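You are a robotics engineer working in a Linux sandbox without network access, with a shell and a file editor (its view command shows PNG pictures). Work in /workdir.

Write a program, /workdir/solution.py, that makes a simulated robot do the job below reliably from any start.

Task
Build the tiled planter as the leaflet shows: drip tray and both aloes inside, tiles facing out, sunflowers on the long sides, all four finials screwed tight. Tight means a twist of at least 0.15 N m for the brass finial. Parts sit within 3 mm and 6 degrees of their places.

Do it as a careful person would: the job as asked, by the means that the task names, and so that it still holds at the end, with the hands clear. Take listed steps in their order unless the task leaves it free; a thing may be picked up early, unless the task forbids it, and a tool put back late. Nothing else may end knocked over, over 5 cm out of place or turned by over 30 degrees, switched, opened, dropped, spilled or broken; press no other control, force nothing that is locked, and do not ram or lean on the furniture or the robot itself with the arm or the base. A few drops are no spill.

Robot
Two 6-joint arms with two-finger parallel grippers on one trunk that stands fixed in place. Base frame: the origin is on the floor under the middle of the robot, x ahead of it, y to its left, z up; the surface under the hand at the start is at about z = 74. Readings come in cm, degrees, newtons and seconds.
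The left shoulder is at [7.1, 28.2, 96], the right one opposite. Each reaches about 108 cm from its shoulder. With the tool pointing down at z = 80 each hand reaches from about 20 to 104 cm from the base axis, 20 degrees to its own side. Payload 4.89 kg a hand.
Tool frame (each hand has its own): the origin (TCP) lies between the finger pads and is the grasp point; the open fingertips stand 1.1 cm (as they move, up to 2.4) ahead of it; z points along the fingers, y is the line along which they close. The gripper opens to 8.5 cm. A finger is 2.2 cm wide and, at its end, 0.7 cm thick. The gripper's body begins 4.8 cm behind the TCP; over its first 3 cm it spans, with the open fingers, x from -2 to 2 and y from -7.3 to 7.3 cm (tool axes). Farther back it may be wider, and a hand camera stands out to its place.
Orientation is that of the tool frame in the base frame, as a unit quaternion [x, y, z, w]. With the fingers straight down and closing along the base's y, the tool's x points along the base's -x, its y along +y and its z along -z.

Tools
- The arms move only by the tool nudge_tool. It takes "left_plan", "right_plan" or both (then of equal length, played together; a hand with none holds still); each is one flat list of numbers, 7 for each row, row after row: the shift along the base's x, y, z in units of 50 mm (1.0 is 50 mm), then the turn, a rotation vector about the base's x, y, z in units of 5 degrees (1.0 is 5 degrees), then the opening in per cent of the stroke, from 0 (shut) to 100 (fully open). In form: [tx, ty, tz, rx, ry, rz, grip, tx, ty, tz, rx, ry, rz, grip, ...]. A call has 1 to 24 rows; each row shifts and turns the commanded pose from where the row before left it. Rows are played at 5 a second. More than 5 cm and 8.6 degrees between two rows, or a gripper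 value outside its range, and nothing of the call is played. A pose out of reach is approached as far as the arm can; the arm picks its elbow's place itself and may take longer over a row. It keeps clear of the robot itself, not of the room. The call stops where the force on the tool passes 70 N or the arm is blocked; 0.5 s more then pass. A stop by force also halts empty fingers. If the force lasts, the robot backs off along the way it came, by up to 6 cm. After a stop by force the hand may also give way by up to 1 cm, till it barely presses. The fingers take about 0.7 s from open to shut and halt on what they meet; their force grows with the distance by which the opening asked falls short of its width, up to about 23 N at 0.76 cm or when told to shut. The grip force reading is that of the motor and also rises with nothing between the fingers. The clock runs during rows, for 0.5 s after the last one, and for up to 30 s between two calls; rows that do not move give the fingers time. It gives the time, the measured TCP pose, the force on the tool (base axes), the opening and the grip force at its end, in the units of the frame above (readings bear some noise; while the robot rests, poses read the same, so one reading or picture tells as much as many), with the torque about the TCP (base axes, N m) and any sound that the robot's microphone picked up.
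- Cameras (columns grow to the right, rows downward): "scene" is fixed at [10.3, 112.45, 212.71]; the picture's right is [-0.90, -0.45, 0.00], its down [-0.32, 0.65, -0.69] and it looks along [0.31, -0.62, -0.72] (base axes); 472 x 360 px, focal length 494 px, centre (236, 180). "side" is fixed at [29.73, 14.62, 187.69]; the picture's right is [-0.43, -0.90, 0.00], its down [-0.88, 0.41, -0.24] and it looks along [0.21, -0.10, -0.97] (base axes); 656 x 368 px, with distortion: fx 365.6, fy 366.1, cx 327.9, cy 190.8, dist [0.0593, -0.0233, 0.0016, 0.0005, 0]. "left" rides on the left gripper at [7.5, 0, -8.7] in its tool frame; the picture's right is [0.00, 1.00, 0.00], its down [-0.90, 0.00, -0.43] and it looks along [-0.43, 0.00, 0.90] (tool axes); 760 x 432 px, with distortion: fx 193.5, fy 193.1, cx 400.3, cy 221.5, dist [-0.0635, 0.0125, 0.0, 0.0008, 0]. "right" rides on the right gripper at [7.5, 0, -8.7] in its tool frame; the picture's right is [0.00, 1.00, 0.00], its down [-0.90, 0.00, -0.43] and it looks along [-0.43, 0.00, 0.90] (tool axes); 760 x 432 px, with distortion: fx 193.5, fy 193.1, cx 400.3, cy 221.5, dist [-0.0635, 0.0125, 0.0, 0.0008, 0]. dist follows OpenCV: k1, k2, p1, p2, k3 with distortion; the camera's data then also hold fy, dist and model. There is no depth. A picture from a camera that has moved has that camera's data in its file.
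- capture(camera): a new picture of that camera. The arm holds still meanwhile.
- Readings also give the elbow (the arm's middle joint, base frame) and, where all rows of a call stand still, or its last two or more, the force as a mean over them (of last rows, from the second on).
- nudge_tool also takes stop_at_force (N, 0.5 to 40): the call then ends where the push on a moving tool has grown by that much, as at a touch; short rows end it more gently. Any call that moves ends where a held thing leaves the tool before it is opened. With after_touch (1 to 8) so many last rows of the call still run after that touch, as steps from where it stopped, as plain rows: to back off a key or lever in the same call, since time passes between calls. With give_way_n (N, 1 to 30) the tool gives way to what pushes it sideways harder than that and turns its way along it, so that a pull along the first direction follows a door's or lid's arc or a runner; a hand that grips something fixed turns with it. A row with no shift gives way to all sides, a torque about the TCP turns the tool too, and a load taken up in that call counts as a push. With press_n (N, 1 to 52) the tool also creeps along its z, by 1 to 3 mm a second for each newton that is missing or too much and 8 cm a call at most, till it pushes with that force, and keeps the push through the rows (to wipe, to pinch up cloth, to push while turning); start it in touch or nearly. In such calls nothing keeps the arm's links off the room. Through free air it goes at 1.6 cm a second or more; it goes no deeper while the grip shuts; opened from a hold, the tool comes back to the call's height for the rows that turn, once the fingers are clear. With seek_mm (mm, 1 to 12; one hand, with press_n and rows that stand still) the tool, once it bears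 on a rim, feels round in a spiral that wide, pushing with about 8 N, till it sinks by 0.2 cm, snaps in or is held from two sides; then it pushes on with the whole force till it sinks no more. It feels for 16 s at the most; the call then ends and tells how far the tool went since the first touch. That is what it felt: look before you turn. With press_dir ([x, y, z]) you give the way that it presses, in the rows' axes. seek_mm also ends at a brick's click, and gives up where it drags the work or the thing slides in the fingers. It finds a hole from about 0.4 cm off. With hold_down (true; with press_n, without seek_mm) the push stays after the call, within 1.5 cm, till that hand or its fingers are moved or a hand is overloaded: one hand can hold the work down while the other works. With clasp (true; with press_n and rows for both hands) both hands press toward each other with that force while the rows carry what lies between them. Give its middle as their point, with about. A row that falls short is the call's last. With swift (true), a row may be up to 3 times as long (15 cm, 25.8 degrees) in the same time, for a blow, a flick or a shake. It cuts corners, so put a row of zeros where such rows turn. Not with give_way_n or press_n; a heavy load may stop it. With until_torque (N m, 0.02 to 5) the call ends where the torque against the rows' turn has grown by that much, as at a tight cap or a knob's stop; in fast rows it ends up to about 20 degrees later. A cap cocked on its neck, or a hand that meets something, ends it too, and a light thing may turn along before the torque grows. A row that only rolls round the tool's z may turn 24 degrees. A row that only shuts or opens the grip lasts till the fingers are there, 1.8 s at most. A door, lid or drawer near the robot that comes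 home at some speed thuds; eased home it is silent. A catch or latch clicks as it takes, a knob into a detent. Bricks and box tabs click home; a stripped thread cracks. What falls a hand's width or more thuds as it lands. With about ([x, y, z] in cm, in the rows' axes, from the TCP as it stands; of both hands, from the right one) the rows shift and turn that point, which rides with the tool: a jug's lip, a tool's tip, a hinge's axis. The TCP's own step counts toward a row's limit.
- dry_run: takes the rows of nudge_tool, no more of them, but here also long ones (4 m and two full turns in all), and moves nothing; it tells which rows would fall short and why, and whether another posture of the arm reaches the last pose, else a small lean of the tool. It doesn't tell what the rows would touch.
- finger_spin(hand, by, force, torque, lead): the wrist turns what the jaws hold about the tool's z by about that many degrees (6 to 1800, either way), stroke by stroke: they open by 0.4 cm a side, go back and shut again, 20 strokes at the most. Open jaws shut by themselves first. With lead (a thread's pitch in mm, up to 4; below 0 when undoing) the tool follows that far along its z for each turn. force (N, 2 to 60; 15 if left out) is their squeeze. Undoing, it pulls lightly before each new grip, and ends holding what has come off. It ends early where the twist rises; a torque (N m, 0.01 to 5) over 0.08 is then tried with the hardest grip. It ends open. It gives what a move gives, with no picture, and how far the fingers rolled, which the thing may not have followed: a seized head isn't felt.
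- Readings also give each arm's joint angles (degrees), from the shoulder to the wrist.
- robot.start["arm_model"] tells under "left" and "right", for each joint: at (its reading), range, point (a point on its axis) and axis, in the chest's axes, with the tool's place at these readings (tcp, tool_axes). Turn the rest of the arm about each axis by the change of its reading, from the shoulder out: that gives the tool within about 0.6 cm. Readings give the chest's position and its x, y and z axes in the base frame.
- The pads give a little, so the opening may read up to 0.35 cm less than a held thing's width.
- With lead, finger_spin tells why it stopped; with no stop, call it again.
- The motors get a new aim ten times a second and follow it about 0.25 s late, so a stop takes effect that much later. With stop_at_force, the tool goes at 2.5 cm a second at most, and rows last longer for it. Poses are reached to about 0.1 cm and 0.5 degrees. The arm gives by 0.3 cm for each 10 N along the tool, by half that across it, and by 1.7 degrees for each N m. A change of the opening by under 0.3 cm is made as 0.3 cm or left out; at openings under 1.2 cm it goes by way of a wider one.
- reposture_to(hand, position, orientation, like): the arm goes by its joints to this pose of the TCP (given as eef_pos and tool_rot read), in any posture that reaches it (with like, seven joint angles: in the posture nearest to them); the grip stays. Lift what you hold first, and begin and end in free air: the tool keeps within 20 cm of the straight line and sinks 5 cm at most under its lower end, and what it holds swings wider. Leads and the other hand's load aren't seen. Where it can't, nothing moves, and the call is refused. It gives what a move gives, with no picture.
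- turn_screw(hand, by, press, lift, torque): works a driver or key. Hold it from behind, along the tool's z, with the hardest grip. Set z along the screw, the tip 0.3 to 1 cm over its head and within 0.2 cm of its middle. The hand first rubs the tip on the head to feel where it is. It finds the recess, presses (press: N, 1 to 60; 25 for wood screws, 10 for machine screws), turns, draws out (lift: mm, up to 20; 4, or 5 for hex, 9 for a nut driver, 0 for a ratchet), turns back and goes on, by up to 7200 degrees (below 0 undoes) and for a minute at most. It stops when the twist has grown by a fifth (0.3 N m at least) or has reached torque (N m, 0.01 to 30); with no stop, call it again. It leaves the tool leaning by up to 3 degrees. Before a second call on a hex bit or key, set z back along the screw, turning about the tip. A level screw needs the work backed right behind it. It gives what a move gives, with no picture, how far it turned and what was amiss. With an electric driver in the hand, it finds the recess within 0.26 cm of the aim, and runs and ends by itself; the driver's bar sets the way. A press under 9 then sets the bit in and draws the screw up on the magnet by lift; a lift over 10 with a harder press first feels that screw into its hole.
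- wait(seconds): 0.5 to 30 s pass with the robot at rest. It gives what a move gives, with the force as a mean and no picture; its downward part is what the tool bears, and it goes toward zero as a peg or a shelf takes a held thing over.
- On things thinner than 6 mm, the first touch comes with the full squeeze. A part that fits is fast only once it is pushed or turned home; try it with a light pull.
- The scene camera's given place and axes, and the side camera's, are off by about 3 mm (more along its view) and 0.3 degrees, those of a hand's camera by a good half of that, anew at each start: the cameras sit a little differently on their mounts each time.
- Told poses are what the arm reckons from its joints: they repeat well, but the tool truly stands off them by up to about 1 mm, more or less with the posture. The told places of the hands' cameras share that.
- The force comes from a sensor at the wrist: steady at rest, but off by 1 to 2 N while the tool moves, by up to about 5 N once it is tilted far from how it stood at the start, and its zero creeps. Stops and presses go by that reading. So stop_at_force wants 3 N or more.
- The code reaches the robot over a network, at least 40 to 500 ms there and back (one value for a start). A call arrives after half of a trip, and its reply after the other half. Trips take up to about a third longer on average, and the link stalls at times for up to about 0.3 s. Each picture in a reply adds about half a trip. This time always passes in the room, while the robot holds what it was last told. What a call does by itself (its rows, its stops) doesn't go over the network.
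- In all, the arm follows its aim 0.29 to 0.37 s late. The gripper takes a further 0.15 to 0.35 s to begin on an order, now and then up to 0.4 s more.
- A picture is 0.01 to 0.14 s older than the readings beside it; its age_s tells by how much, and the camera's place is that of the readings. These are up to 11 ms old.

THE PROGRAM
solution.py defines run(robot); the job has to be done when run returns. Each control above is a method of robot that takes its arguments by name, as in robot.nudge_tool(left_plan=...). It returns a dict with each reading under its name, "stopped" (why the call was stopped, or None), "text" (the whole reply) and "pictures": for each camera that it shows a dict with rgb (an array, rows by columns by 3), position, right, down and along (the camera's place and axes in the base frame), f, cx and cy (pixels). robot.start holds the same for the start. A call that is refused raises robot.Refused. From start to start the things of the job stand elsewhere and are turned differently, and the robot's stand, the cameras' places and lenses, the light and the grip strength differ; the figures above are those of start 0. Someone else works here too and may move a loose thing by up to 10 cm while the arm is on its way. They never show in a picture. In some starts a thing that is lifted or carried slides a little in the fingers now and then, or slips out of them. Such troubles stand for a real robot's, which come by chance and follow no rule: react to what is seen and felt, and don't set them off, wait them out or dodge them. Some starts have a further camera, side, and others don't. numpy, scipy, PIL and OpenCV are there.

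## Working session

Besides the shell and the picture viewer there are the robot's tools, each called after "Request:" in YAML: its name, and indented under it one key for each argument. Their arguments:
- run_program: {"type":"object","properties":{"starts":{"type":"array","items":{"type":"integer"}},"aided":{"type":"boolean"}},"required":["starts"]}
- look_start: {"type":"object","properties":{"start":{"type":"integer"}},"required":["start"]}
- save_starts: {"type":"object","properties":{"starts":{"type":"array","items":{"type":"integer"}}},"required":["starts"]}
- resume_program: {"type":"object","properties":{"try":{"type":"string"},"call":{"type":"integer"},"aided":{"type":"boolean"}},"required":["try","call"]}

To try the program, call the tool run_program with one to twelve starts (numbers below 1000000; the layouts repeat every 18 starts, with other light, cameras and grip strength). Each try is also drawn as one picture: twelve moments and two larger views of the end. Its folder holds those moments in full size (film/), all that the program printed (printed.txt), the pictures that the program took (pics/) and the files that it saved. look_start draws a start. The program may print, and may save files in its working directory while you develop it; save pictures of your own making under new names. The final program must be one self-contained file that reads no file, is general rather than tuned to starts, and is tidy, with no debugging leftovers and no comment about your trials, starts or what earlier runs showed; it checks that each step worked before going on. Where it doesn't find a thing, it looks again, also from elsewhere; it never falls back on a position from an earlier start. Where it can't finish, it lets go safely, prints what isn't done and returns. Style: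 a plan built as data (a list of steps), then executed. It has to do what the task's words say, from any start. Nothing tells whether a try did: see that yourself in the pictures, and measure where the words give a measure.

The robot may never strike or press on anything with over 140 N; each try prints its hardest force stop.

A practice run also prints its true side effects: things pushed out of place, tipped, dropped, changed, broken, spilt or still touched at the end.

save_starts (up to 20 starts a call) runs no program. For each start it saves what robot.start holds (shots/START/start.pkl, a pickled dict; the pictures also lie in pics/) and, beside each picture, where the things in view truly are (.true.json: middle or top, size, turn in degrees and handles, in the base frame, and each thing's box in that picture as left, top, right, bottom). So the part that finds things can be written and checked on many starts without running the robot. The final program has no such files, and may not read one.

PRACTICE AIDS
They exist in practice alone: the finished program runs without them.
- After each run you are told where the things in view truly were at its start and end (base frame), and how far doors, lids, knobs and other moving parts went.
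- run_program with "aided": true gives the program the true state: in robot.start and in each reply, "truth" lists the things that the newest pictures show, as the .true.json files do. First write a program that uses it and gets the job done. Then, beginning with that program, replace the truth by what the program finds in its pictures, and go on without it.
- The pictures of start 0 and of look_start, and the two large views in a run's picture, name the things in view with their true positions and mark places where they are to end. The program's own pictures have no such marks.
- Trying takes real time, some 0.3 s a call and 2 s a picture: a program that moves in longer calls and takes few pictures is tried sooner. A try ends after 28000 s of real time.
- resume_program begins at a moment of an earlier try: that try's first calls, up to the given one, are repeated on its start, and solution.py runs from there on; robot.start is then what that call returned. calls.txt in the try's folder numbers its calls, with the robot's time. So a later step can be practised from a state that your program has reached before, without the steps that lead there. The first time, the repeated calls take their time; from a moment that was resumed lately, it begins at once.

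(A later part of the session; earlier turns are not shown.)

```bash
cd /workdir; ls; wc -l src/*; cat src/00_head* src/05_dev* src/10_geometry* src/20_parts*
```

```text
dev
pics
runs
shots
solution.py
src
start0
up.py
v
    19 src/00_head.py
    37 src/05_dev.py
   252 src/10_geometry.py
   231 src/20_parts.py
   208 src/30_vision.py
   268 src/35_finding.py
   194 src/40_arm.py
   328 src/50_planning.py
   247 src/55_seeing.py
   300 src/60_work.py
    79 src/70_plan.py
  2163 total
"""Builds the tiled planter in the order of its leaflet.

The hand cameras find the parts by their shapes and colours. PLAN lists the steps. Each step looks
at its part, picks it up with a grasp that is free of collisions at both ends, measures the base,
lowers the part under a force stop and checks the result in a new picture.

Lengths are in cm, angles in degrees, and poses are 4 x 4 matrices.
"""

import contextlib
import functools
from collections import namedtuple

import cv2
import numpy as np
from scipy import fft, ndimage
from scipy.spatial import ConvexHull, cKDTree
from scipy.spatial.transform import Rotation

import pickle, resource, sys, time, traceback  # dev
_LEVEL, _T0, _STATE = [0], time.time(), {"calls": 0, "pics": 0}  # dev
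def note(text, level=1):  # dev
    if level <= _LEVEL[0]: print(text)  # dev
    _LOG.write("[%d c%d p%d] %s\n" % (time.time() - _T0, _STATE["calls"], _STATE["pics"], text)); _LOG.flush()  # dev
_LOG = open("log.txt", "w")  # dev
def show(pose): return "%s%s" % (np.round(pose[:3, 3], 2).tolist(), np.round(rotation_vector(pose), 1).tolist())  # dev
_CFG = {}  # dev
def _dev_truth(thing):  # dev
    os_ = [o for o in (_STATE.get("truth") or []) if isinstance(o, dict) and thing.kind.name in o["name"].split()[-1]]  # dev
    if not os_: return ""  # dev
    o = min(os_, key=lambda o: np.linalg.norm(np.array(o["centre"]) - thing.middle))  # dev
    return "TRUTH d%s yaw %.0f tilt %s/%.0f" % ((thing.middle - o["centre"]).round(2).tolist(), wrap(yaw_of(thing.pose) - o.get("yaw", 0), 90), o.get("tilt"), angle_between(thing.pose[:3, 2], UP))  # dev
def _dev_dump(b):  # dev
    idx = {id(t): i for i, t in enumerate(b.things)}; idx.update({id(a): a.name for a in b.arms})  # dev
    return {"things": [(t.kind.name, t.offset, idx.get(id(t.carrier)), t.motif, None if t.seat is None else [s is t.seat for s in SEATS].index(True), t.misplaced, t.lost) for t in b.things], "reserved": b.reserved, "read": {k: v for k, v in b.arms[0].link.readings.items() if k not in ("pictures", "text", "truth")},  # dev
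            "arms": [(a.aim, a.grip, a.mount, idx.get(id(a.load)), a.grasp and tuple(a.grasp)) for a in b.arms], "calls": _STATE["calls"], "truth": _STATE.get("truth")}  # dev
def _dev_load(b, d):  # dev
    kinds = {k.name: k for k in (BASE, TRAY, ALOE, POST, TILE, FRAME, FINIAL, RACK, LEAFLET)}  # dev
    b.things = [Thing(kinds[r[0]], r[1]) for r in d["things"]]; b.reserved = d["reserved"]  # dev
    for t, r in zip(b.things, d["things"]): t.carrier = None if r[2] is None else b.arms[r[2] == "right"] if isinstance(r[2], str) else b.things[r[2]]; t.motif = r[3]; t.seat = None if r[4] is None else SEATS[r[4]]; t.misplaced, t.lost = r[5:7]  # dev
    for a, r in zip(b.arms, d["arms"]): a.aim, a.grip, a.mount = r[:3]; a.load = None if r[3] is None else b.things[r[3]]; a.grasp = r[4] and Grasp(*r[4])  # dev
def _dev_look(b, arm, view):  # dev
    for o in (_STATE.get("truth") or []) if b.tabletop and b.things else []:  # dev
        ds = [np.linalg.norm(t.middle - o["centre"]) for t in b.things if t.kind.name in o["name"].split()[-1]]  # dev
        if ds and min(ds) > 0.7 and (o["name"], *np.round(o["centre"])) not in _STATE.setdefault("told", set()): _STATE["told"].add((o["name"], *np.round(o["centre"]))); note(f"MISMATCH {o['name']} {o['centre']} yaw {o['yaw']} tilt {o['tilt']} by {min(ds):.1f}", 2)  # dev
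    pickle.dump({**_dev_dump(b), "cam": arm.name, "view": (view.told, view.focal, view.centre, view.lens)}, open("look%04d.pkl" % _STATE["calls"], "wb"))  # dev
def _dev_step(b, number, step):  # dev
    note(f"== {number} {step.name} t{b.arms[0].link.readings['time']} cpu {time.process_time():.0f} mem {resource.getrusage(0).ru_maxrss // 1024}", 2)  # dev
    if b.tabletop: pickle.dump(_dev_dump(b), open("step%02d.pkl" % number, "wb"))  # dev
    if number == 1 or (b.tabletop and _STATE.pop("resumed", 0)): pickle.dump((b.tabletop.__dict__, b.arms[0].link.robot.start.get("arm_model") or _STATE.get("model")), open("top.pkl", "wb"))  # dev
    return number < _CFG.get("until", 99)  # dev
def _dev_resume(b):  # dev
    if "resume" not in _CFG: return 0  # dev
    run_, n = _CFG["resume"]; d = pickle.load(open(f"/workdir/runs/{run_}/step{n:02d}.pkl", "rb")); _dev_load(b, d); _STATE["calls"] = d["calls"]; _STATE["resumed"] = 1  # dev
    b.tabletop = Tabletop.__new__(Tabletop); b.tabletop.__dict__, _STATE["model"] = pickle.load(open(f"/workdir/runs/{run_}/top.pkl", "rb"))  # dev
    return n  # dev
# ---------------------------------------------------------------------------------------------
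# Poses
# ---------------------------------------------------------------------------------------------

X, Y, UP = np.eye(3)


def shift(x=0.0, y=0.0, z=0.0):
    pose = np.eye(4)
    pose[:3, 3] = x, y, z
    return pose


def turn(x=0.0, y=0.0, z=0.0):
    """The pose for a rotation vector."""
    pose = np.eye(4)
    pose[:3, :3] = Rotation.from_rotvec([x, y, z], degrees=True).as_matrix()
    return pose


def placed(x, y, z, yaw=0.0):
    return shift(x, y, z) @ turn(z=yaw)


def inverse(pose):
    back = np.eye(4)
    back[:3, :3] = pose[:3, :3].T
    back[:3, 3] = -pose[:3, :3].T @ pose[:3, 3]
    return back


def apply(pose, points):
    return np.asarray(points, float) @ pose[:3, :3].T + pose[:3, 3]


def apply_each(poses, points):
    """The points at each of several poses."""
    return points @ poses[:, :3, :3].transpose(0, 2, 1) + poses[:, None, :3, 3]


def nudged(pose, step):
    """The pose after a shift and a turn (six numbers) along its own axes."""
    return pose @ shift(*step[:3]) @ turn(*step[3:])


def rotation_vector(matrix):
    return Rotation.from_matrix(matrix[:3, :3]).as_rotvec(degrees=True)


def raised(pose, height):
    return shift(z=height) @ pose


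def angle_between(one, other):
    return np.degrees(np.arccos(np.clip(np.sum(one * other, -1), -1, 1)))


def yaw_of(pose):
    return np.degrees(np.arctan2(pose[1, 0], pose[0, 0]))


def wrap(angle, period=360.0):
    return (angle + period / 2) % period - period / 2


def unit(vectors):
    vectors = np.asarray(vectors, float)
    return vectors / np.maximum(np.linalg.norm(vectors, axis=-1, keepdims=True), 1e-9)


def lattice(*axes):
    return np.stack(np.meshgrid(*axes, indexing="ij"), -1).reshape(-1, len(axes))


# ---------------------------------------------------------------------------------------------
# Shapes: unions of convex solids, with the edges that a camera sees on them
# ---------------------------------------------------------------------------------------------

EDGE_STEP = 0.3


class Solid:
    """The convex hull of some corners. `drawn` tells whether its edges are looked for."""

    def __init__(self, corners, drawn=True):
        self.corners = np.asarray(corners, float)
        self.hull = ConvexHull(self.corners)
        self.planes = np.unique(np.round(self.hull.equations, 5), axis=0)
        self.middle = (self.corners.min(0) + self.corners.max(0)) / 2
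        self.radius = np.linalg.norm(self.corners - self.middle, axis=1).max()
        self.drawn = drawn

    def edges(self):
        """Each edge as its two ends and the normals of its two faces."""
        normals = self.hull.equations[:, :3]
        for face, (corners, beside) in enumerate(zip(self.hull.simplices, self.hull.neighbors)):
            for k, other in enumerate(beside):
                if other > face and normals[face] @ normals[other] < 0.9999:
                    yield *self.corners[np.delete(corners, k)], normals[face], normals[other]

    def skin(self, step):
        """Points on the surface, about a step apart or closer."""
        patches = [self.corners]
        for a, b, c in self.corners[self.hull.simplices]:
            count = int(max(map(np.linalg.norm, (b - a, c - a, c - b))) / step) + 1
            shares = lattice(*[np.linspace(0, 1, count + 1)] * 2)
            patches.append(a + shares[shares.sum(1) < 1.001] @ [b - a, c - a])
        return np.vstack(patches)

    def outline_points(self):
        return np.vstack([np.linspace(a, b, 2 + int(np.linalg.norm(b - a) / 2))
                          for a, b, _, _ in self.edges()])

    def distance(self, points):
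        """Negative inside; outside it is the distance from the farthest face's plane."""
        return (points @ self.planes[:, :3].T + self.planes[:, 3]).max(-1)

    def crossed(self, points, eye, slack):
        """Whether the solid, shrunk by `slack`, lies between each point and the eye."""
        here = points @ self.planes[:, :3].T + self.planes[:, 3] + slack
        there = self.planes[:, :3] @ eye + self.planes[:, 3] + slack
        with np.errstate(divide="ignore", invalid="ignore"):
            at = here / (here - there)
        enter = np.where(here > 0, np.where(there > 0, 2.0, at), 0.0).max(1)
        leave = np.where(there > 0, np.where(here > 0, -1.0, at), 1.0).min(1)
        return enter < leave


def box(xs, ys, zs, drawn=True):
    return Solid(lattice(xs, ys, zs), drawn)


def span(half, middle=0.0):
    return middle - half, middle + half


def band(side, near, far):
    """The range from `near` to `far` on the positive or the negative side."""
    return sorted((side * near, side * far))


def ring(radius, z, x=0.0, y=0.0, sides=24):
    angles = (np.arange(sides) + 0.5) * 2 * np.pi / sides
    return np.c_[x + radius * np.cos(angles), y + radius * np.sin(angles), np.full(sides, z)]


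def turned(profile, x=0.0, y=0.0, sides=24, drawn=True):
    """A solid of revolution from pairs of radius and height."""
    return Solid(np.vstack([ring(r, z, x, y, sides) for r, z in profile]), drawn)


class Shape:
    """Solids, and marks: closed outlines on a face, each with that face's normal."""

    def __init__(self, solids, marks=()):
        self.solids = list(solids)
        rows = [row for solid in self.solids if solid.drawn for edge in solid.edges()
                for row in self._samples(*edge, sharp=edge[2] @ edge[3] < 0.8)]
        for outline, normal in marks:
            for a, b in zip(outline, np.roll(outline, 1, axis=0)):
                rows += self._samples(a, b, normal, normal, sharp=True)
        table = np.array(rows).reshape(-1, 14)
        outward = table[:, :3] + 0.02 * unit(table[:, 6:9] + table[:, 9:12])
        touching = sum((solid.distance(outward) < 0.022).astype(int) for solid in self.solids)
        table = table[touching <= 1]
        self.points, self.tangents = table[:, :3], table[:, 3:6]
        self.faces = table[:, 6:9], table[:, 9:12]
        self.lengths, self.sharp = table[:, 12], table[:, 13] > 0
        self.corners = np.vstack([solid.corners for solid in self.solids])
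        self.middle = (self.corners.min(0) + self.corners.max(0)) / 2
        self.radius = np.linalg.norm(self.corners - self.middle, axis=1).max()

    def skin(self):
        step = 0.5 if self.radius < 20 else 1.2
        points = np.vstack([solid.skin(step) for solid in self.solids])
        points = points[self.distance(points) > -0.02]
        points = points[np.argsort(-np.linalg.norm(points - self.middle, axis=1))]
        return points[np.unique(np.round(points / step), axis=0, return_index=True)[1]]

    @staticmethod
    def _samples(a, b, one, other, sharp):
        length = np.linalg.norm(b - a)
        count = max(1, round(length / EDGE_STEP))
        return [np.r_[a + (b - a) * (k + 0.5) / count, (b - a) / length, one, other,
                      length / count / EDGE_STEP, sharp] for k in range(count)]

    def outline(self, eye):
        """Points, tangents and weights of the edges that face an eye (the shape's axes)."""
        sight = unit(eye - self.points)
        one, other = (np.einsum("ij,ij->i", face, sight) > 0 for face in self.faces)
        rim = one != other
        seen = np.where(self.sharp, one | other, rim)
        grazing = unit(np.cross(self.faces[0] + self.faces[1], sight))
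        tangents = np.where(self.sharp[:, None], self.tangents, grazing)
        weights = self.lengths * np.where(rim, 1.0, 0.5)
        return self.points[seen], tangents[seen], weights[seen]

    def hides(self, points, eye, slack):
        hidden = np.zeros(len(points), bool)
        sight = unit(points - eye)
        for solid in self.solids:
            aside = np.linalg.norm(np.cross(solid.middle - eye, sight), axis=1)
            near = ~hidden & (aside < solid.radius + 0.3)
            if near.any():
                hidden[near] = solid.crossed(points[near], eye, slack)
        return hidden

    def distance(self, points):
        return np.min([solid.distance(points) for solid in self.solids], axis=0)


class Body:
    """A shape at a pose. With a `carrier` (anything with a pose) it rides on that."""

    def __init__(self, shape, pose, carrier=None):
        self.shape, self.offset, self.carrier = shape, pose, carrier

    @property
    def pose(self):
        return self.offset if self.carrier is None else self.carrier.pose @ self.offset

    @pose.setter
    def pose(self, pose):
        self.offset = pose if self.carrier is None else inverse(self.carrier.pose) @ pose

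    def ride(self, carrier):
        pose = self.pose
        self.carrier = carrier
        self.pose = pose

    @property
    def middle(self):
        return apply(self.pose, self.shape.middle)

    @property
    def corners(self):
        return apply(self.pose, self.shape.corners)

    @property
    def skin(self):
        return apply(self.pose, self.shape.skin)

    def hides(self, points, eye, slack):
        back = inverse(self.pose)
        return self.shape.hides(apply(back, points), apply(back, eye), slack)

    def distance(self, points):
        return self.shape.distance(apply(inverse(self.pose), points))


# ---------------------------------------------------------------------------------------------
# The gripper, in the tool's axes
# ---------------------------------------------------------------------------------------------

STROKE = 8.53
PAD_HALF_WIDTH = 1.1
SIDES = (-1, 1)


def finger_joint(opening):
    """The y and z of the joint that carries a finger."""
    y = 5.02 - (STROKE - opening) / 2
    return y, np.sqrt(5.75 ** 2 - (y - 1.32) ** 2) - 7.75


def fingertip(opening):
    return finger_joint(opening)[1] + 4.45


@functools.lru_cache(maxsize=100)
def gripper(opening):
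    (y, z), tip, gap = finger_joint(opening), fingertip(opening), opening / 2
    outer = 6.0 + 1.4 * (opening / STROKE) ** 0.6
    knuckle = [(y - 0.6, z + 0.5), (y + 0.6, z + 0.9), (y + 2.5, z - 0.2), (outer, -6.5),
               (outer, -9.4), (0.7, -9.4), (0.7, -7.75)]
    solids = [box(span(2), span(3.5), (-9.5, -4.8), False)]
    for side in SIDES:
        solids += [box(span(PAD_HALF_WIDTH), band(side, gap, gap + 0.7), (tip - 3.75, tip), False),
                   box(span(1.2), band(side, gap + 0.6, gap + 1.3), (z, tip - 0.6), False),
                   Solid([(x, side * v, w) for x in span(2) for v, w in knuckle], False)]
    return Shape(solids)


HOUSING = Shape([turned([(3.9, -9.4), (4.6, -14), (4.6, -28)], sides=12, drawn=False),
                 box((3.0, 9.7), span(1.4), (-11.6, -8.1), False),
                 box((-5.7, -3.0), span(2), (-12.4, -8.1), False)])


# ---------------------------------------------------------------------------------------------
# The parts: origin in the middle of the foot, z up
# ---------------------------------------------------------------------------------------------

TABLE = 74.0
ROD_X, ROD_Y = 9.15, 4.573
PLATE_TOP, SILL_TOP, MIDDLE_ROD_TOP, ROD_TOP = 1.83, 2.32, 10.74, 12.3
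TRAY_FLOOR = 0.37
POST_HEIGHT, TILE_HEIGHT, FRAME_HEIGHT = 8.2, 7.6, 1.1
TILE_HALF_WIDTH, TILE_HALF_DEPTH = 3.77, 0.34
RACK_FLOOR = 0.8
LEAFLET_HALF_WIDTH = 21.1
SLOTS = (-10, -6, -2, 2, 6, 10)
RODS = [(i * ROD_X, j * ROD_Y) for i in (-1, 0, 1) for j in SIDES]
CORNER_RODS = [(x, y) for x, y in RODS if x]

# A way to rest on the table. `cue` is what gives the part away from above at these `heights`;
# turns by `period` look alike, and the fit is started from `starts` turns within it.
Stance = namedtuple("Stance", "pose cue heights period starts", defaults=(1,))

# The tool's pose in the part's axes. A grasp that `sags` serves only to slide the part.
Grasp = namedtuple("Grasp", "pose width cost sags")

# `turns` are the poses that map the part onto itself.
Kind = namedtuple("Kind", "name shape stances turns grasps", defaults=((np.eye(4),), ()))


def pinches(point, closing, width, depths, cost=0.0, sags=False):
    """Grasps from above at a point; `depths` gives for each lean its distance ahead of the TCP."""
    grasps = []
    for lean, depth in depths.items():
        for side in SIDES:
            for tilt in {lean, -lean}:
                pose = np.eye(4)
                along = apply(turn(*closing * tilt), -UP)
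                pose[:3, :3] = np.c_[np.cross(side * closing, along), side * closing, along]
                pose[:3, 3] = point - depth * along
                grasps.append(Grasp(pose, width, cost, sags))
    return grasps


def biting(bite, width, leans):
    """Depths at which the lowest corner of the pads comes `bite` below the grasped point."""
    return {lean: fingertip(width) - (bite - PAD_HALF_WIDTH * np.sin(np.radians(lean)))
            / np.cos(np.radians(lean)) for lean in leans}


def spun(count):
    return [turn(z=360 * k / count) for k in range(count)]


def about(point, pose):
    return shift(*point) @ pose @ shift(*-np.asarray(point, float))


def base_kind():
    solids = [box(span(11.44), span(6.88), (0.55, 1.02)),
              box(span(10.67), span(6.1), (PLATE_TOP - 0.3, PLATE_TOP)),
              box(span(10.4), span(5.8), (0.0, PLATE_TOP - 0.3), False)]
    sill = PLATE_TOP, SILL_TOP
    for j in SIDES:
        solids += [box(span(3.25, i * ROD_X / 2), span(0.93, j * ROD_Y), sill) for i in SIDES]
        solids += [box(span(0.93, j * ROD_X), span(3.25), sill)]
    solids += [turned([(0.26, PLATE_TOP), (0.26, ROD_TOP if x else MIDDLE_ROD_TOP)], x, y, 12)
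               for x, y in RODS]
    return Kind("base", Shape(solids), [Stance(np.eye(4), "edges", (0.9, 1.8, 2.2), 180)], spun(2),
                pinches((0, ROD_Y, 9.0), Y, 0.52, {0: 0.5, 12: 0.5, 24: 0.5}, sags=True))


def tray_kind():
    solids = [box(span(7.9), band(k, 2.98, 3.21), (0, 1.62)) for k in SIDES]
    solids += [box(band(k, 7.67, 7.9), span(2.98), (0, 1.62)) for k in SIDES]
    solids += [box(span(0.16, k * x), span(2.98), (0.15, 1.4)) for k in SIDES for x in (2.03, 7.14)]
    solids += [box(span(0.18), span(1.46), (0.15, 3.4)),
               box(span(7.67), span(2.98), (0, TRAY_FLOOR), False)]
    return Kind("tray", Shape(solids), [Stance(np.eye(4), "zinc", (0.3,), 180)], spun(2),
                pinches((0, 0, 2.4), X, 0.41, biting(1.1, 0.41, (0, 12, 24))))


def aloe_kind():
    shape = Shape([turned([(2.0, 0), (2.58, 5.45)]), turned([(2.8, 5.45), (2.8, 6.65)]),
                   turned([(2.15, 6.65), (2.15, 9.8), (1.2, 11.7), (0.4, 12.85)], 0, 0, 12, False)],
                  [(ring(2.28, 6.65), UP)])
    lying = shift(-3.5, 0, 2.0) @ turn(y=82.5)
    return Kind("aloe", shape, [Stance(np.eye(4), "plant", (1.0, 3.5, 6.0), 0),
                                Stance(lying, "plant", (2.6,), 360)], spun(24),
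                pinches((0, 0, 5.9), X, 5.6, {31: 1.4, 38: 1.4, 48: 1.2}))


def post_kind():
    tall = 0, POST_HEIGHT
    solids = [box(span(0.72), span(0.72), tall)]
    solids += [box(band(i, 0.44, 1.18), band(j, 0.44, 1.18), tall) for i in SIDES for j in SIDES]
    shape = Shape(solids, [(ring(0.467, POST_HEIGHT, sides=4), UP)])
    flip = about((0, 0, POST_HEIGHT / 2), turn(x=180))
    lying = shift(-POST_HEIGHT / 2, 0, 1.18) @ turn(y=90)
    grasps = pinches((0, 0, 7.0), X, 2.4, biting(1.0, 2.4, (0, 12, 24, 34)))
    grasps += pinches((0, 0, 6.0), X, 2.4, {45: 2.1}, cost=2)
    grasps += pinches((0, 0, POST_HEIGHT / 2), X, 2.4, {90: 1.5}, cost=2)
    return Kind("post", shape, [Stance(np.eye(4), "walnut", (1.5, 4.0, 6.5), 90, 3),
                                Stance(lying, "walnut", (1.5,), 180)],
                spun(4) + [flip @ pose for pose in spun(4)], grasps)


# Pinches at a post's top that turn it square; those off its middle keep clear of the tiles.
SQUARING = [grasp for y in (-1.7, 0, 1.7) for grasp in pinches(
    (0, y, POST_HEIGHT), X, 2.4, biting(0.9, 2.4, (0, 12, 24)), cost=4 * abs(y))]


def tile_kind():
    """The painted face looks along -y."""
    shape = Shape([box(span(TILE_HALF_WIDTH), span(TILE_HALF_DEPTH), (0, TILE_HEIGHT))])
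    lying = shift(0, -TILE_HEIGHT / 2, TILE_HALF_DEPTH) @ turn(x=-90)
    grasps = [grasp for x in (-1.7, 0, 1.7) for grasp in pinches(
        (x, 0, 7.2), Y, 0.68, biting(0.85, 0.68, (0, 10, 20)), cost=abs(x) / 2)]
    grasps += pinches((0, 0, 6.0), X, 7.56, {45: 2.35}, cost=3)
    return Kind("tile", shape, [Stance(shift(z=RACK_FLOOR), "cream", (8.3,), 180),
                                Stance(lying, "edges", (0.6,), 90)],
                [about((0, 0, TILE_HEIGHT / 2), turn(y=90 * k)) for k in range(4)], grasps)


def frame_kind():
    tall = 0, FRAME_HEIGHT
    solids = [box(span(10.54), band(k, 3.3, 5.83), tall) for k in SIDES]
    solids += [box(xs, span(3.3), tall) for xs in (span(1.1), (8.03, 10.24), (-10.24, -8.03))]
    shape = Shape(solids, [(ring(0.32, FRAME_HEIGHT, x, y, 12), UP) for x, y in RODS])
    grasps = [grasp for y in (-1.4, 0, 1.4) for grasp in pinches(
        (0, y, 0.6), X, 2.2, {**biting(0.3, 2.2, (0,)), **biting(0.4, 2.2, (12, 22))}, abs(y) / 2)]
    for point, closing, width in (((9.13, 0, 0.6), X, 2.2), ((4.5, 4.56, 0.6), Y, 2.53),
                                  ((-4.5, 4.56, 0.6), Y, 2.53)):
        grasps += pinches(point, closing, width, biting(0.4, width, (0, 15)), cost=2, sags=True)
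    return Kind("frame", shape, [Stance(np.eye(4), "edges", (1.0,), 180)], spun(2), grasps)


COLLAR = 1.05


def finial_kind():
    shape = Shape([turned([(0.98, 0), (0.98, 0.22)], sides=16),
                   turned([(0.7, 0.22), (0.7, 0.56)], sides=8, drawn=False),
                   turned([(1.24, 0.56), (1.24, 1.55)], sides=16),
                   turned([(1.1, 1.55), (0.97, 2.3), (0.48, 2.95), (0.08, 3.13)], sides=16)])
    lying = shift(-1.4, 0, 1.225) @ turn(y=90)
    grasps = pinches((0, 0, COLLAR), X, 2.48, {0: 1.75, 35: 2.08, 45: 2.08, 55: 2.08})
    grasps += pinches((0, 0, COLLAR), X, 2.48, {70: 1.8, 90: 1.5, 110: 1.8}, cost=1)
    return Kind("finial", shape, [Stance(lying, "brass", (1.2,), 360, 10),
                                  Stance(np.eye(4), "brass", (1.2,), 0)], spun(12), grasps)


def rack_kind():
    solids = [box(span(12), span(3.46), (0, RACK_FLOOR))]
    solids += [box(span(0.295, x + k * 0.725), span(3.46), (RACK_FLOOR, 2.6))
               for x in SLOTS for k in SIDES]
    return Kind("rack", Shape(solids), [])


def leaflet_kind():
    page = np.array([(0, -1, 0), (0, 1, 0), (14.8, 1, 26.4), (14.8, -1, 26.4)])
    page[:, 1] *= LEAFLET_HALF_WIDTH
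    wedge = Solid(np.vstack([page, page * (1, 1, 0)]), drawn=False)
    return Kind("leaflet", Shape([wedge], [(page, unit([-26.4, 0, 14.8]))]), [])


BASE, TRAY, ALOE, POST = base_kind(), tray_kind(), aloe_kind(), post_kind()
TILE, FRAME, FINIAL = tile_kind(), frame_kind(), finial_kind()
RACK, LEAFLET = rack_kind(), leaflet_kind()

# The parts and their numbers, the most conspicuous first.
INVENTORY = [(BASE, 1), (TRAY, 1), (ALOE, 2), (TILE, 6), (POST, 6), (FRAME, 1), (FINIAL, 4)]


def nearest_alike(kind, pose, near):
    """Of the poses that look like `pose`, the one that is turned most like `near`."""
    return max((pose @ alike for alike in kind.turns),
               key=lambda alike: np.trace(alike[:3, :3].T @ near[:3, :3]))


class Thing(Body):
    """A thing of some kind. Once it is built in, `seat` is the place in the base that it fills."""

    def __init__(self, kind, pose):
        super().__init__(kind.shape, pose)
        self.kind = kind
        self.motif = None
        self.seat = None
        self.lost, self.misplaced = False, False
        self.failures = []

    @property
    def name(self):
        return f"{self.motif} {self.kind.name}" if self.motif else self.kind.name
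```

```bash
cd /workdir; cat src/60_work*
```

```text
# ---------------------------------------------------------------------------------------------
# Handling the parts
# ---------------------------------------------------------------------------------------------

HOVER = 1.6
TOLERANCE = 0.3, 0.3, 0.35, 6.0, 6.0, 6.0
SQUARE = 2.2
THREAD_LENGTH, THREAD_PITCH, TWIST = 0.65, 1.0, 0.22


class Builder(Scout):
    """Carries out the steps of the plan."""

    def take(self, thing, goal, detour):
        """Picks a thing up; returns the place on its way to the goal that this grasp serves."""
        leg = None
        for _ in range(8):
            if thing.lost:
                self.search(thing)
            leg = leg or self.route(thing, goal, detour)
            if not leg.pick:
                raise Setback(f"there is no way to bring the {thing.name} to its place")
            arm, hand = leg.pick.arm, leg.pick.hand
            self.pending = thing, leg.pick
            note(f"take {thing.name} {show(thing.pose)} {arm.name} lean {lean_of(thing.pose @ hand):.0f} cost {leg.cost:.1f} to {show(leg.place.pose)}")  # dev
            expected = thing.pose @ hand
            hover = self.travel(arm, expected, approach_opening(leg.pick.grasp))
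            if not self.refit(thing, [self.look(arm)]):
                thing.lost, leg = True, None
                continue
            tool = thing.pose @ hand
            change = inverse(expected) @ tool
            off, turned_by = np.linalg.norm(change[:3, 3]), np.linalg.norm(rotation_vector(change))
            if off > 0.4 or turned_by > 5:
                leg = None
            elif off < 0.2 and turned_by < 2.5:
                self.grasp(thing, leg.pick, hover[2, 3])
                return leg.place
        raise Setback(f"the {thing.name} could not be located well enough")

    def grasp(self, thing, option, height):
        arm, tool = option.arm, thing.pose @ option.hand
        arm.settle(raised(tool, height - tool[2, 3]))
        if arm.lower(tool, 0.6, TOUCH) > 0.2:
            raise Setback(f"the fingers met something on their way to the {thing.name}")
        arm.set_grip(0.0)
        note(f"  grasp opening {arm.opening} of {option.grasp.width} err {show(inverse(tool) @ arm.pose)} F {arm.reading('ft_force')}", 2)  # dev
        if abs(arm.opening - option.grasp.width) > 0.3:
            arm.set_grip(approach_opening(option.grasp))
            raise Setback(f"the fingers missed the {thing.name}")
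        error = inverse(arm.pose) @ tool
        arm.load, arm.grasp = thing, option.grasp
        thing.carrier, thing.seat, thing.misplaced = arm, None, False
        thing.offset = (shift(error[0, 3], 0, error[2, 3]) @ turn(y=rotation_vector(error)[1])
                        @ inverse(option.hand))

    def put_option(self, arm, place):
        held = arm.grasp._replace(pose=inverse(arm.load.offset))
        options = self.options(place, self.terrain(), release_opening, place.entry + 2, [held], [arm])
        return next(iter(options.values()), None)

    def line_up(self, arm, place):
        """Holds the load right above a place; returns the tool's pose at the end of the way down."""
        for _ in range(5):
            option = self.put_option(arm, place)
            if not option:
                raise Setback(f"the {arm.load.name} can't be set down as it is held")
            alike = option.hand @ arm.load.offset
            expected = place.pose @ option.hand
            self.travel(arm, expected)
            view = self.look(arm)
            self.refit_load(arm, view)
            if place.carrier and not self.refit(place.carrier, [view]):
                place.carrier.lost = True
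                raise Setback(f"the {place.carrier.name} is not where it was")
            tool = place.pose @ alike @ inverse(arm.load.offset)
            change = inverse(expected) @ tool
            if np.linalg.norm(change[:3, 3]) < 0.25 and np.linalg.norm(rotation_vector(change)) < 2:
                arm.settle(raised(tool, place.entry + HOVER))
                return raised(tool, option.drop)
        raise Setback(f"the {arm.load.name} could not be lined up")

    def insert(self, arm, place):
        """Lowers the load into a place, feeling for the way in if it lands on an edge."""
        tool = self.line_up(arm, place)
        if not place.entry:
            arm.load.lost = arm.lower(raised(tool, -0.15), 1.5, TOUCH) > 0.8
            return
        inside = max(tool[2, 3], arm.aim[2, 3] - HOVER - 0.45)
        for feel in (False, True):
            if feel:
                arm.play([arm.aim] * 3, press_n=6, seek_mm=3, press_dir=[0, 0, -1])
                note(f"  seek {arm.link.readings['stopped']} lateral {(arm.pose - tool)[:3, 3].round(2)}")  # dev
            if arm.aim[2, 3] > inside + 0.3:
                arm.lower(raised(arm.aim, inside - arm.aim[2, 3]), 1.2, TOUCH)
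            if arm.aim[2, 3] < inside + 0.2:
                arm.lower(raised(arm.aim, tool[2, 3] - arm.aim[2, 3] - 0.15), 0.6, PUSH)
            self.check_grip(arm)
            left = arm.pose[2, 3] - tool[2, 3]
            note(f"  insert {arm.load.name} left {left:.2f} lateral {(arm.pose - tool)[:2, 3].round(2)} F {arm.reading('ft_force')} {_dev_truth(arm.load)}", 1 if left > 0.3 else 2)  # dev
            if left < min(0.55 * place.entry, 0.45 + 0.2 * place.entry):
                return
        raise Setback(f"the {arm.load.name} does not go in")

    def release(self, arm, place):
        arm.set_grip(release_opening(arm.grasp))
        thing, arm.load, self.pending = arm.load, None, None
        thing.carrier, thing.seat = place.seat and self.base, place.seat
        thing.pose = place.pose

    def bring(self, thing, goal, detour=False):
        """Moves a thing till it is held at a goal, and returns the arm that holds it there."""
        for _ in range(4):
            place = self.take(thing, goal, detour)
            arm = thing.carrier
            self.insert(arm, place)
            if place is goal:
                return arm
            self.release(arm, place)
            if detour:
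                return None
        raise Setback(f"the {thing.name} could not be brought to its place")

    def set_down(self, arm):
        """Puts whatever a hand holds on a free place."""
        thing = arm.load
        here = Place(thing.kind, placed(*thing.pose[:2, 3], TABLE, yaw_of(thing.pose)))
        if arm.grasp.sags:
            arm.lower(raised(arm.aim, -2.0), 2.0, PUSH)
            self.release(arm, here)
            return
        stations = self.stations(thing, here, self.terrain())
        place = next((place for _, place in zip(range(200), stations) if self.put_option(arm, place)), None)
        if not place:
            raise Setback(f"there is no room to put the {thing.name} down")
        self.insert(arm, place)
        self.release(arm, place)
        thing.lost = True

    def recover(self):
        """Notes the grasp that has failed, empties the hands, and finds what is lost."""
        if self.pending:
            (thing, option), self.pending = self.pending, None
            thing.failures.append(option)
        for arm in self.arms:
            if arm.load:
                self.set_down(arm)
        for thing in self.things:
            if thing.lost:
                self.search(thing)

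    def place_of(self, seat):
        return Place(seat.kind, seat.pose, self.base, seat.entry, seat.drop, seat.lean, seat)

    def prepare_site(self):
        """Clears a place that the hands can reach, and slides the base there."""
        self.reserved = self.site()
        site = Place(BASE, self.reserved[-1])
        for thing in self.standing([self.base]):
            if thing.kind.grasps and self.intrudes(thing, self.reserved):
                goal = self.place_of(next(seat for seat in SEATS if seat.kind is thing.kind))
                goal.carrier = site
                self.bring(thing, goal, detour=True)
        if np.linalg.norm(site.corners - self.base.corners, axis=1).max() > 1:
            self.take(self.base, site, False)
            arm = self.base.carrier
            sweep = self.sweep(self.base.pose, site.pose, 20)
            tools = [raised(pose, SLIDE_HEIGHT) @ inverse(self.base.offset) for pose in sweep]
            self.move(arm, arm.path(arm.aim, tools[0], 0.2)[1:])
            self.move(arm, tools)
            arm.lower(raised(arm.aim, -SLIDE_HEIGHT), SLIDE_HEIGHT, PUSH)
            self.release(arm, site)
            self.fly(arm, raised(arm.aim, 8), STROKE)
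            self.base.lost = not self.refit_base([self.look(arm)])
            if self.base.lost or np.linalg.norm(self.base.middle - site.middle) > 1.0:
                raise Setback("the base did not arrive at its site")
        self.reserved = [self.base.pose]

    def supply(self, seat):
        """The loose part that is easiest to bring to a seat."""
        if seat.motif:
            self.read_tiles()
        place = self.place_of(seat)
        loose = [thing for thing in self.of_kind(seat.kind)
                 if thing.seat is None and thing.motif == seat.motif]
        return min(loose, key=lambda thing: min(self.direct(thing, place).cost, 30)
                   + np.linalg.norm(thing.middle - place.middle) / 20)

    def occupant(self, seat):
        return next((thing for thing in self.things if thing.seat is seat), None)

    def fit_part(self, seat):
        if not self.reserved:
            self.prepare_site()
        thing, place, views = self.occupant(seat), self.place_of(seat), []
        if thing and thing.misplaced:
            self.bring(thing, place, detour=True)
        if not self.occupant(seat):
            thing = self.supply(seat)
            views = self.leave(self.bring(thing, place), place)
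        self.confirm(thing, views)

    def leave(self, arm, place):
        """Lets a part go in its place, and returns a view of it from just above."""
        self.release(arm, place)
        self.fly(arm, raised(arm.aim, 2), max(arm.grip, 5.0))
        return [self.look(arm)]

    def square_posts(self):
        """Pinches straight the posts that the tiles have turned on their rods."""
        for post in self.of_kind(POST):
            place = Place(POST, post.seat.pose, self.base, seat=post.seat)
            options = self.options(place, self.terrain([post]), approach_opening, 4, SQUARING)
            for option in sorted(options.values(), key=lambda option: option.cost)[:1] * 3:
                arm = option.arm
                hover = self.travel(arm, place.pose @ option.hand, approach_opening(option.grasp))
                error = self.misfit(post, [self.look(arm)])
                if error is None or abs(error[5]) < SQUARE:
                    break
                note(f"square post {show(post.offset)} by {error[5]:.1f} cost {option.cost:.1f}")  # dev
                self.grasp(post, option, hover[2, 3])
                self.release(arm, place)
            else:
                self.confirm(post, [])

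    def screw_on(self, seat):
        finial, views = self.occupant(seat), []
        if not finial:
            finial = self.supply(seat)
            arm = self.bring(finial, self.place_of(seat._replace(pose=raised(seat.pose, THREAD_LENGTH))))
            for _ in range(5):
                stopped = arm.command("finger_spin", hand=arm.name, by=720, lead=THREAD_PITCH,
                                      torque=TWIST, force=15)
                note(f"  spin {stopped} z {arm.pose[2, 3] - self.base.pose[2, 3]:.2f}")  # dev
                if stopped:
                    break
            finial.misplaced = "torque asked for" not in (stopped or "")
            views = self.leave(arm, self.place_of(seat))
        if finial.misplaced:
            raise Setback("the finial did not come tight")
        self.confirm(finial, views)

    def misfit(self, thing, views):
        """How a built-in part stands off its seat, as a shift and a turn; None if it isn't seen."""
        if not self.refit_base(views):
            return None
        seated, results = thing.offset, []
        axes = shift(*apply(seated, thing.shape.middle))
        for height in (0.0, 0.6, 1.2, 2.0):
            thing.offset = raised(seated, height)
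            freedom = Freedom([thing], "offset", [0.12, 0.12, 0.2, 1.2, 1.2, 3.0], raised(axes, height))
            fit = Fit([(thing, view) for view in views], [freedom], neighbours(thing, self.things),
                      (6, 3, 2))
            results.append((fit.score - 0.04 * bool(height), thing.offset))
        score, offset = max(results, key=lambda result: result[0])
        error, thing.offset = inverse(axes) @ offset @ inverse(seated) @ axes, seated
        note(f"  misfit {thing.name} {show(error)} score {[round(float(r[0]), 2) for r in results]} support {fit.support:.0f} {_dev_truth(thing)}", 2)  # dev
        return np.r_[error[:3, 3], rotation_vector(error)] if score > FAIR_FIT else None

    def confirm(self, thing, views):
        """Checks in new pictures, from more sides if need be, that a part sits in its seat."""
        seat = thing.seat
        outward = apply(turn(z=yaw_of(self.base.pose)), seat.pose[:3, 3] * (1, 4, 0) - 0.1 * X)
        heading = yaw_of(thing.pose) - 90 if seat.motif else np.degrees(np.arctan2(*outward[1::-1]))
        for aside in (0, 50, -50, 180):
            if aside or seat.motif or not views:
                views += self.look_from(thing.middle, heading + aside)
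            error = self.misfit(thing, views)
            if error is not None and seat.motif:
                shares, seen = paint_shares(thing.pose, views, neighbours(thing, self.things))
                note(f"  paint {shares.round(2)} seen {seen:.2f}", 2)  # dev
                if seen > 0.7 and dict(zip(MOTIFS, shares))[seat.motif] < 0.12:
                    thing.motif, thing.misplaced = None, True
                    raise Setback(f"the tile does not show a {seat.motif}")
            if error is not None and (abs(error) < TOLERANCE).all():
                return
        if error is None:
            thing.lost = self.refit_base(views)
            self.base.lost = not thing.lost
            raise Setback(f"the {thing.name} is not to be seen in its place")
        thing.offset, thing.misplaced = shift(*error[:3]) @ thing.offset, True
        raise Setback(f"the {thing.name} does not sit right")

    def stand_clear(self):
        for arm in self.arms:
            self.fly(arm, arm.home)

    def give_up(self):
        """Sets down what the hands hold, if need be right where they are, and stands clear."""
        for arm in self.arms:
            with contextlib.suppress(*TROUBLES):
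                if arm.load:
                    self.set_down(arm)
            with contextlib.suppress(*TROUBLES):
                if arm.load:
                    arm.lower(raised(arm.aim, TABLE - arm.load.corners[:, 2].min()), 2.0, TOUCH)
                    self.release(arm, Place(arm.load.kind, arm.load.pose))
        with contextlib.suppress(*TROUBLES):
            if self.tabletop:
                self.stand_clear()
```

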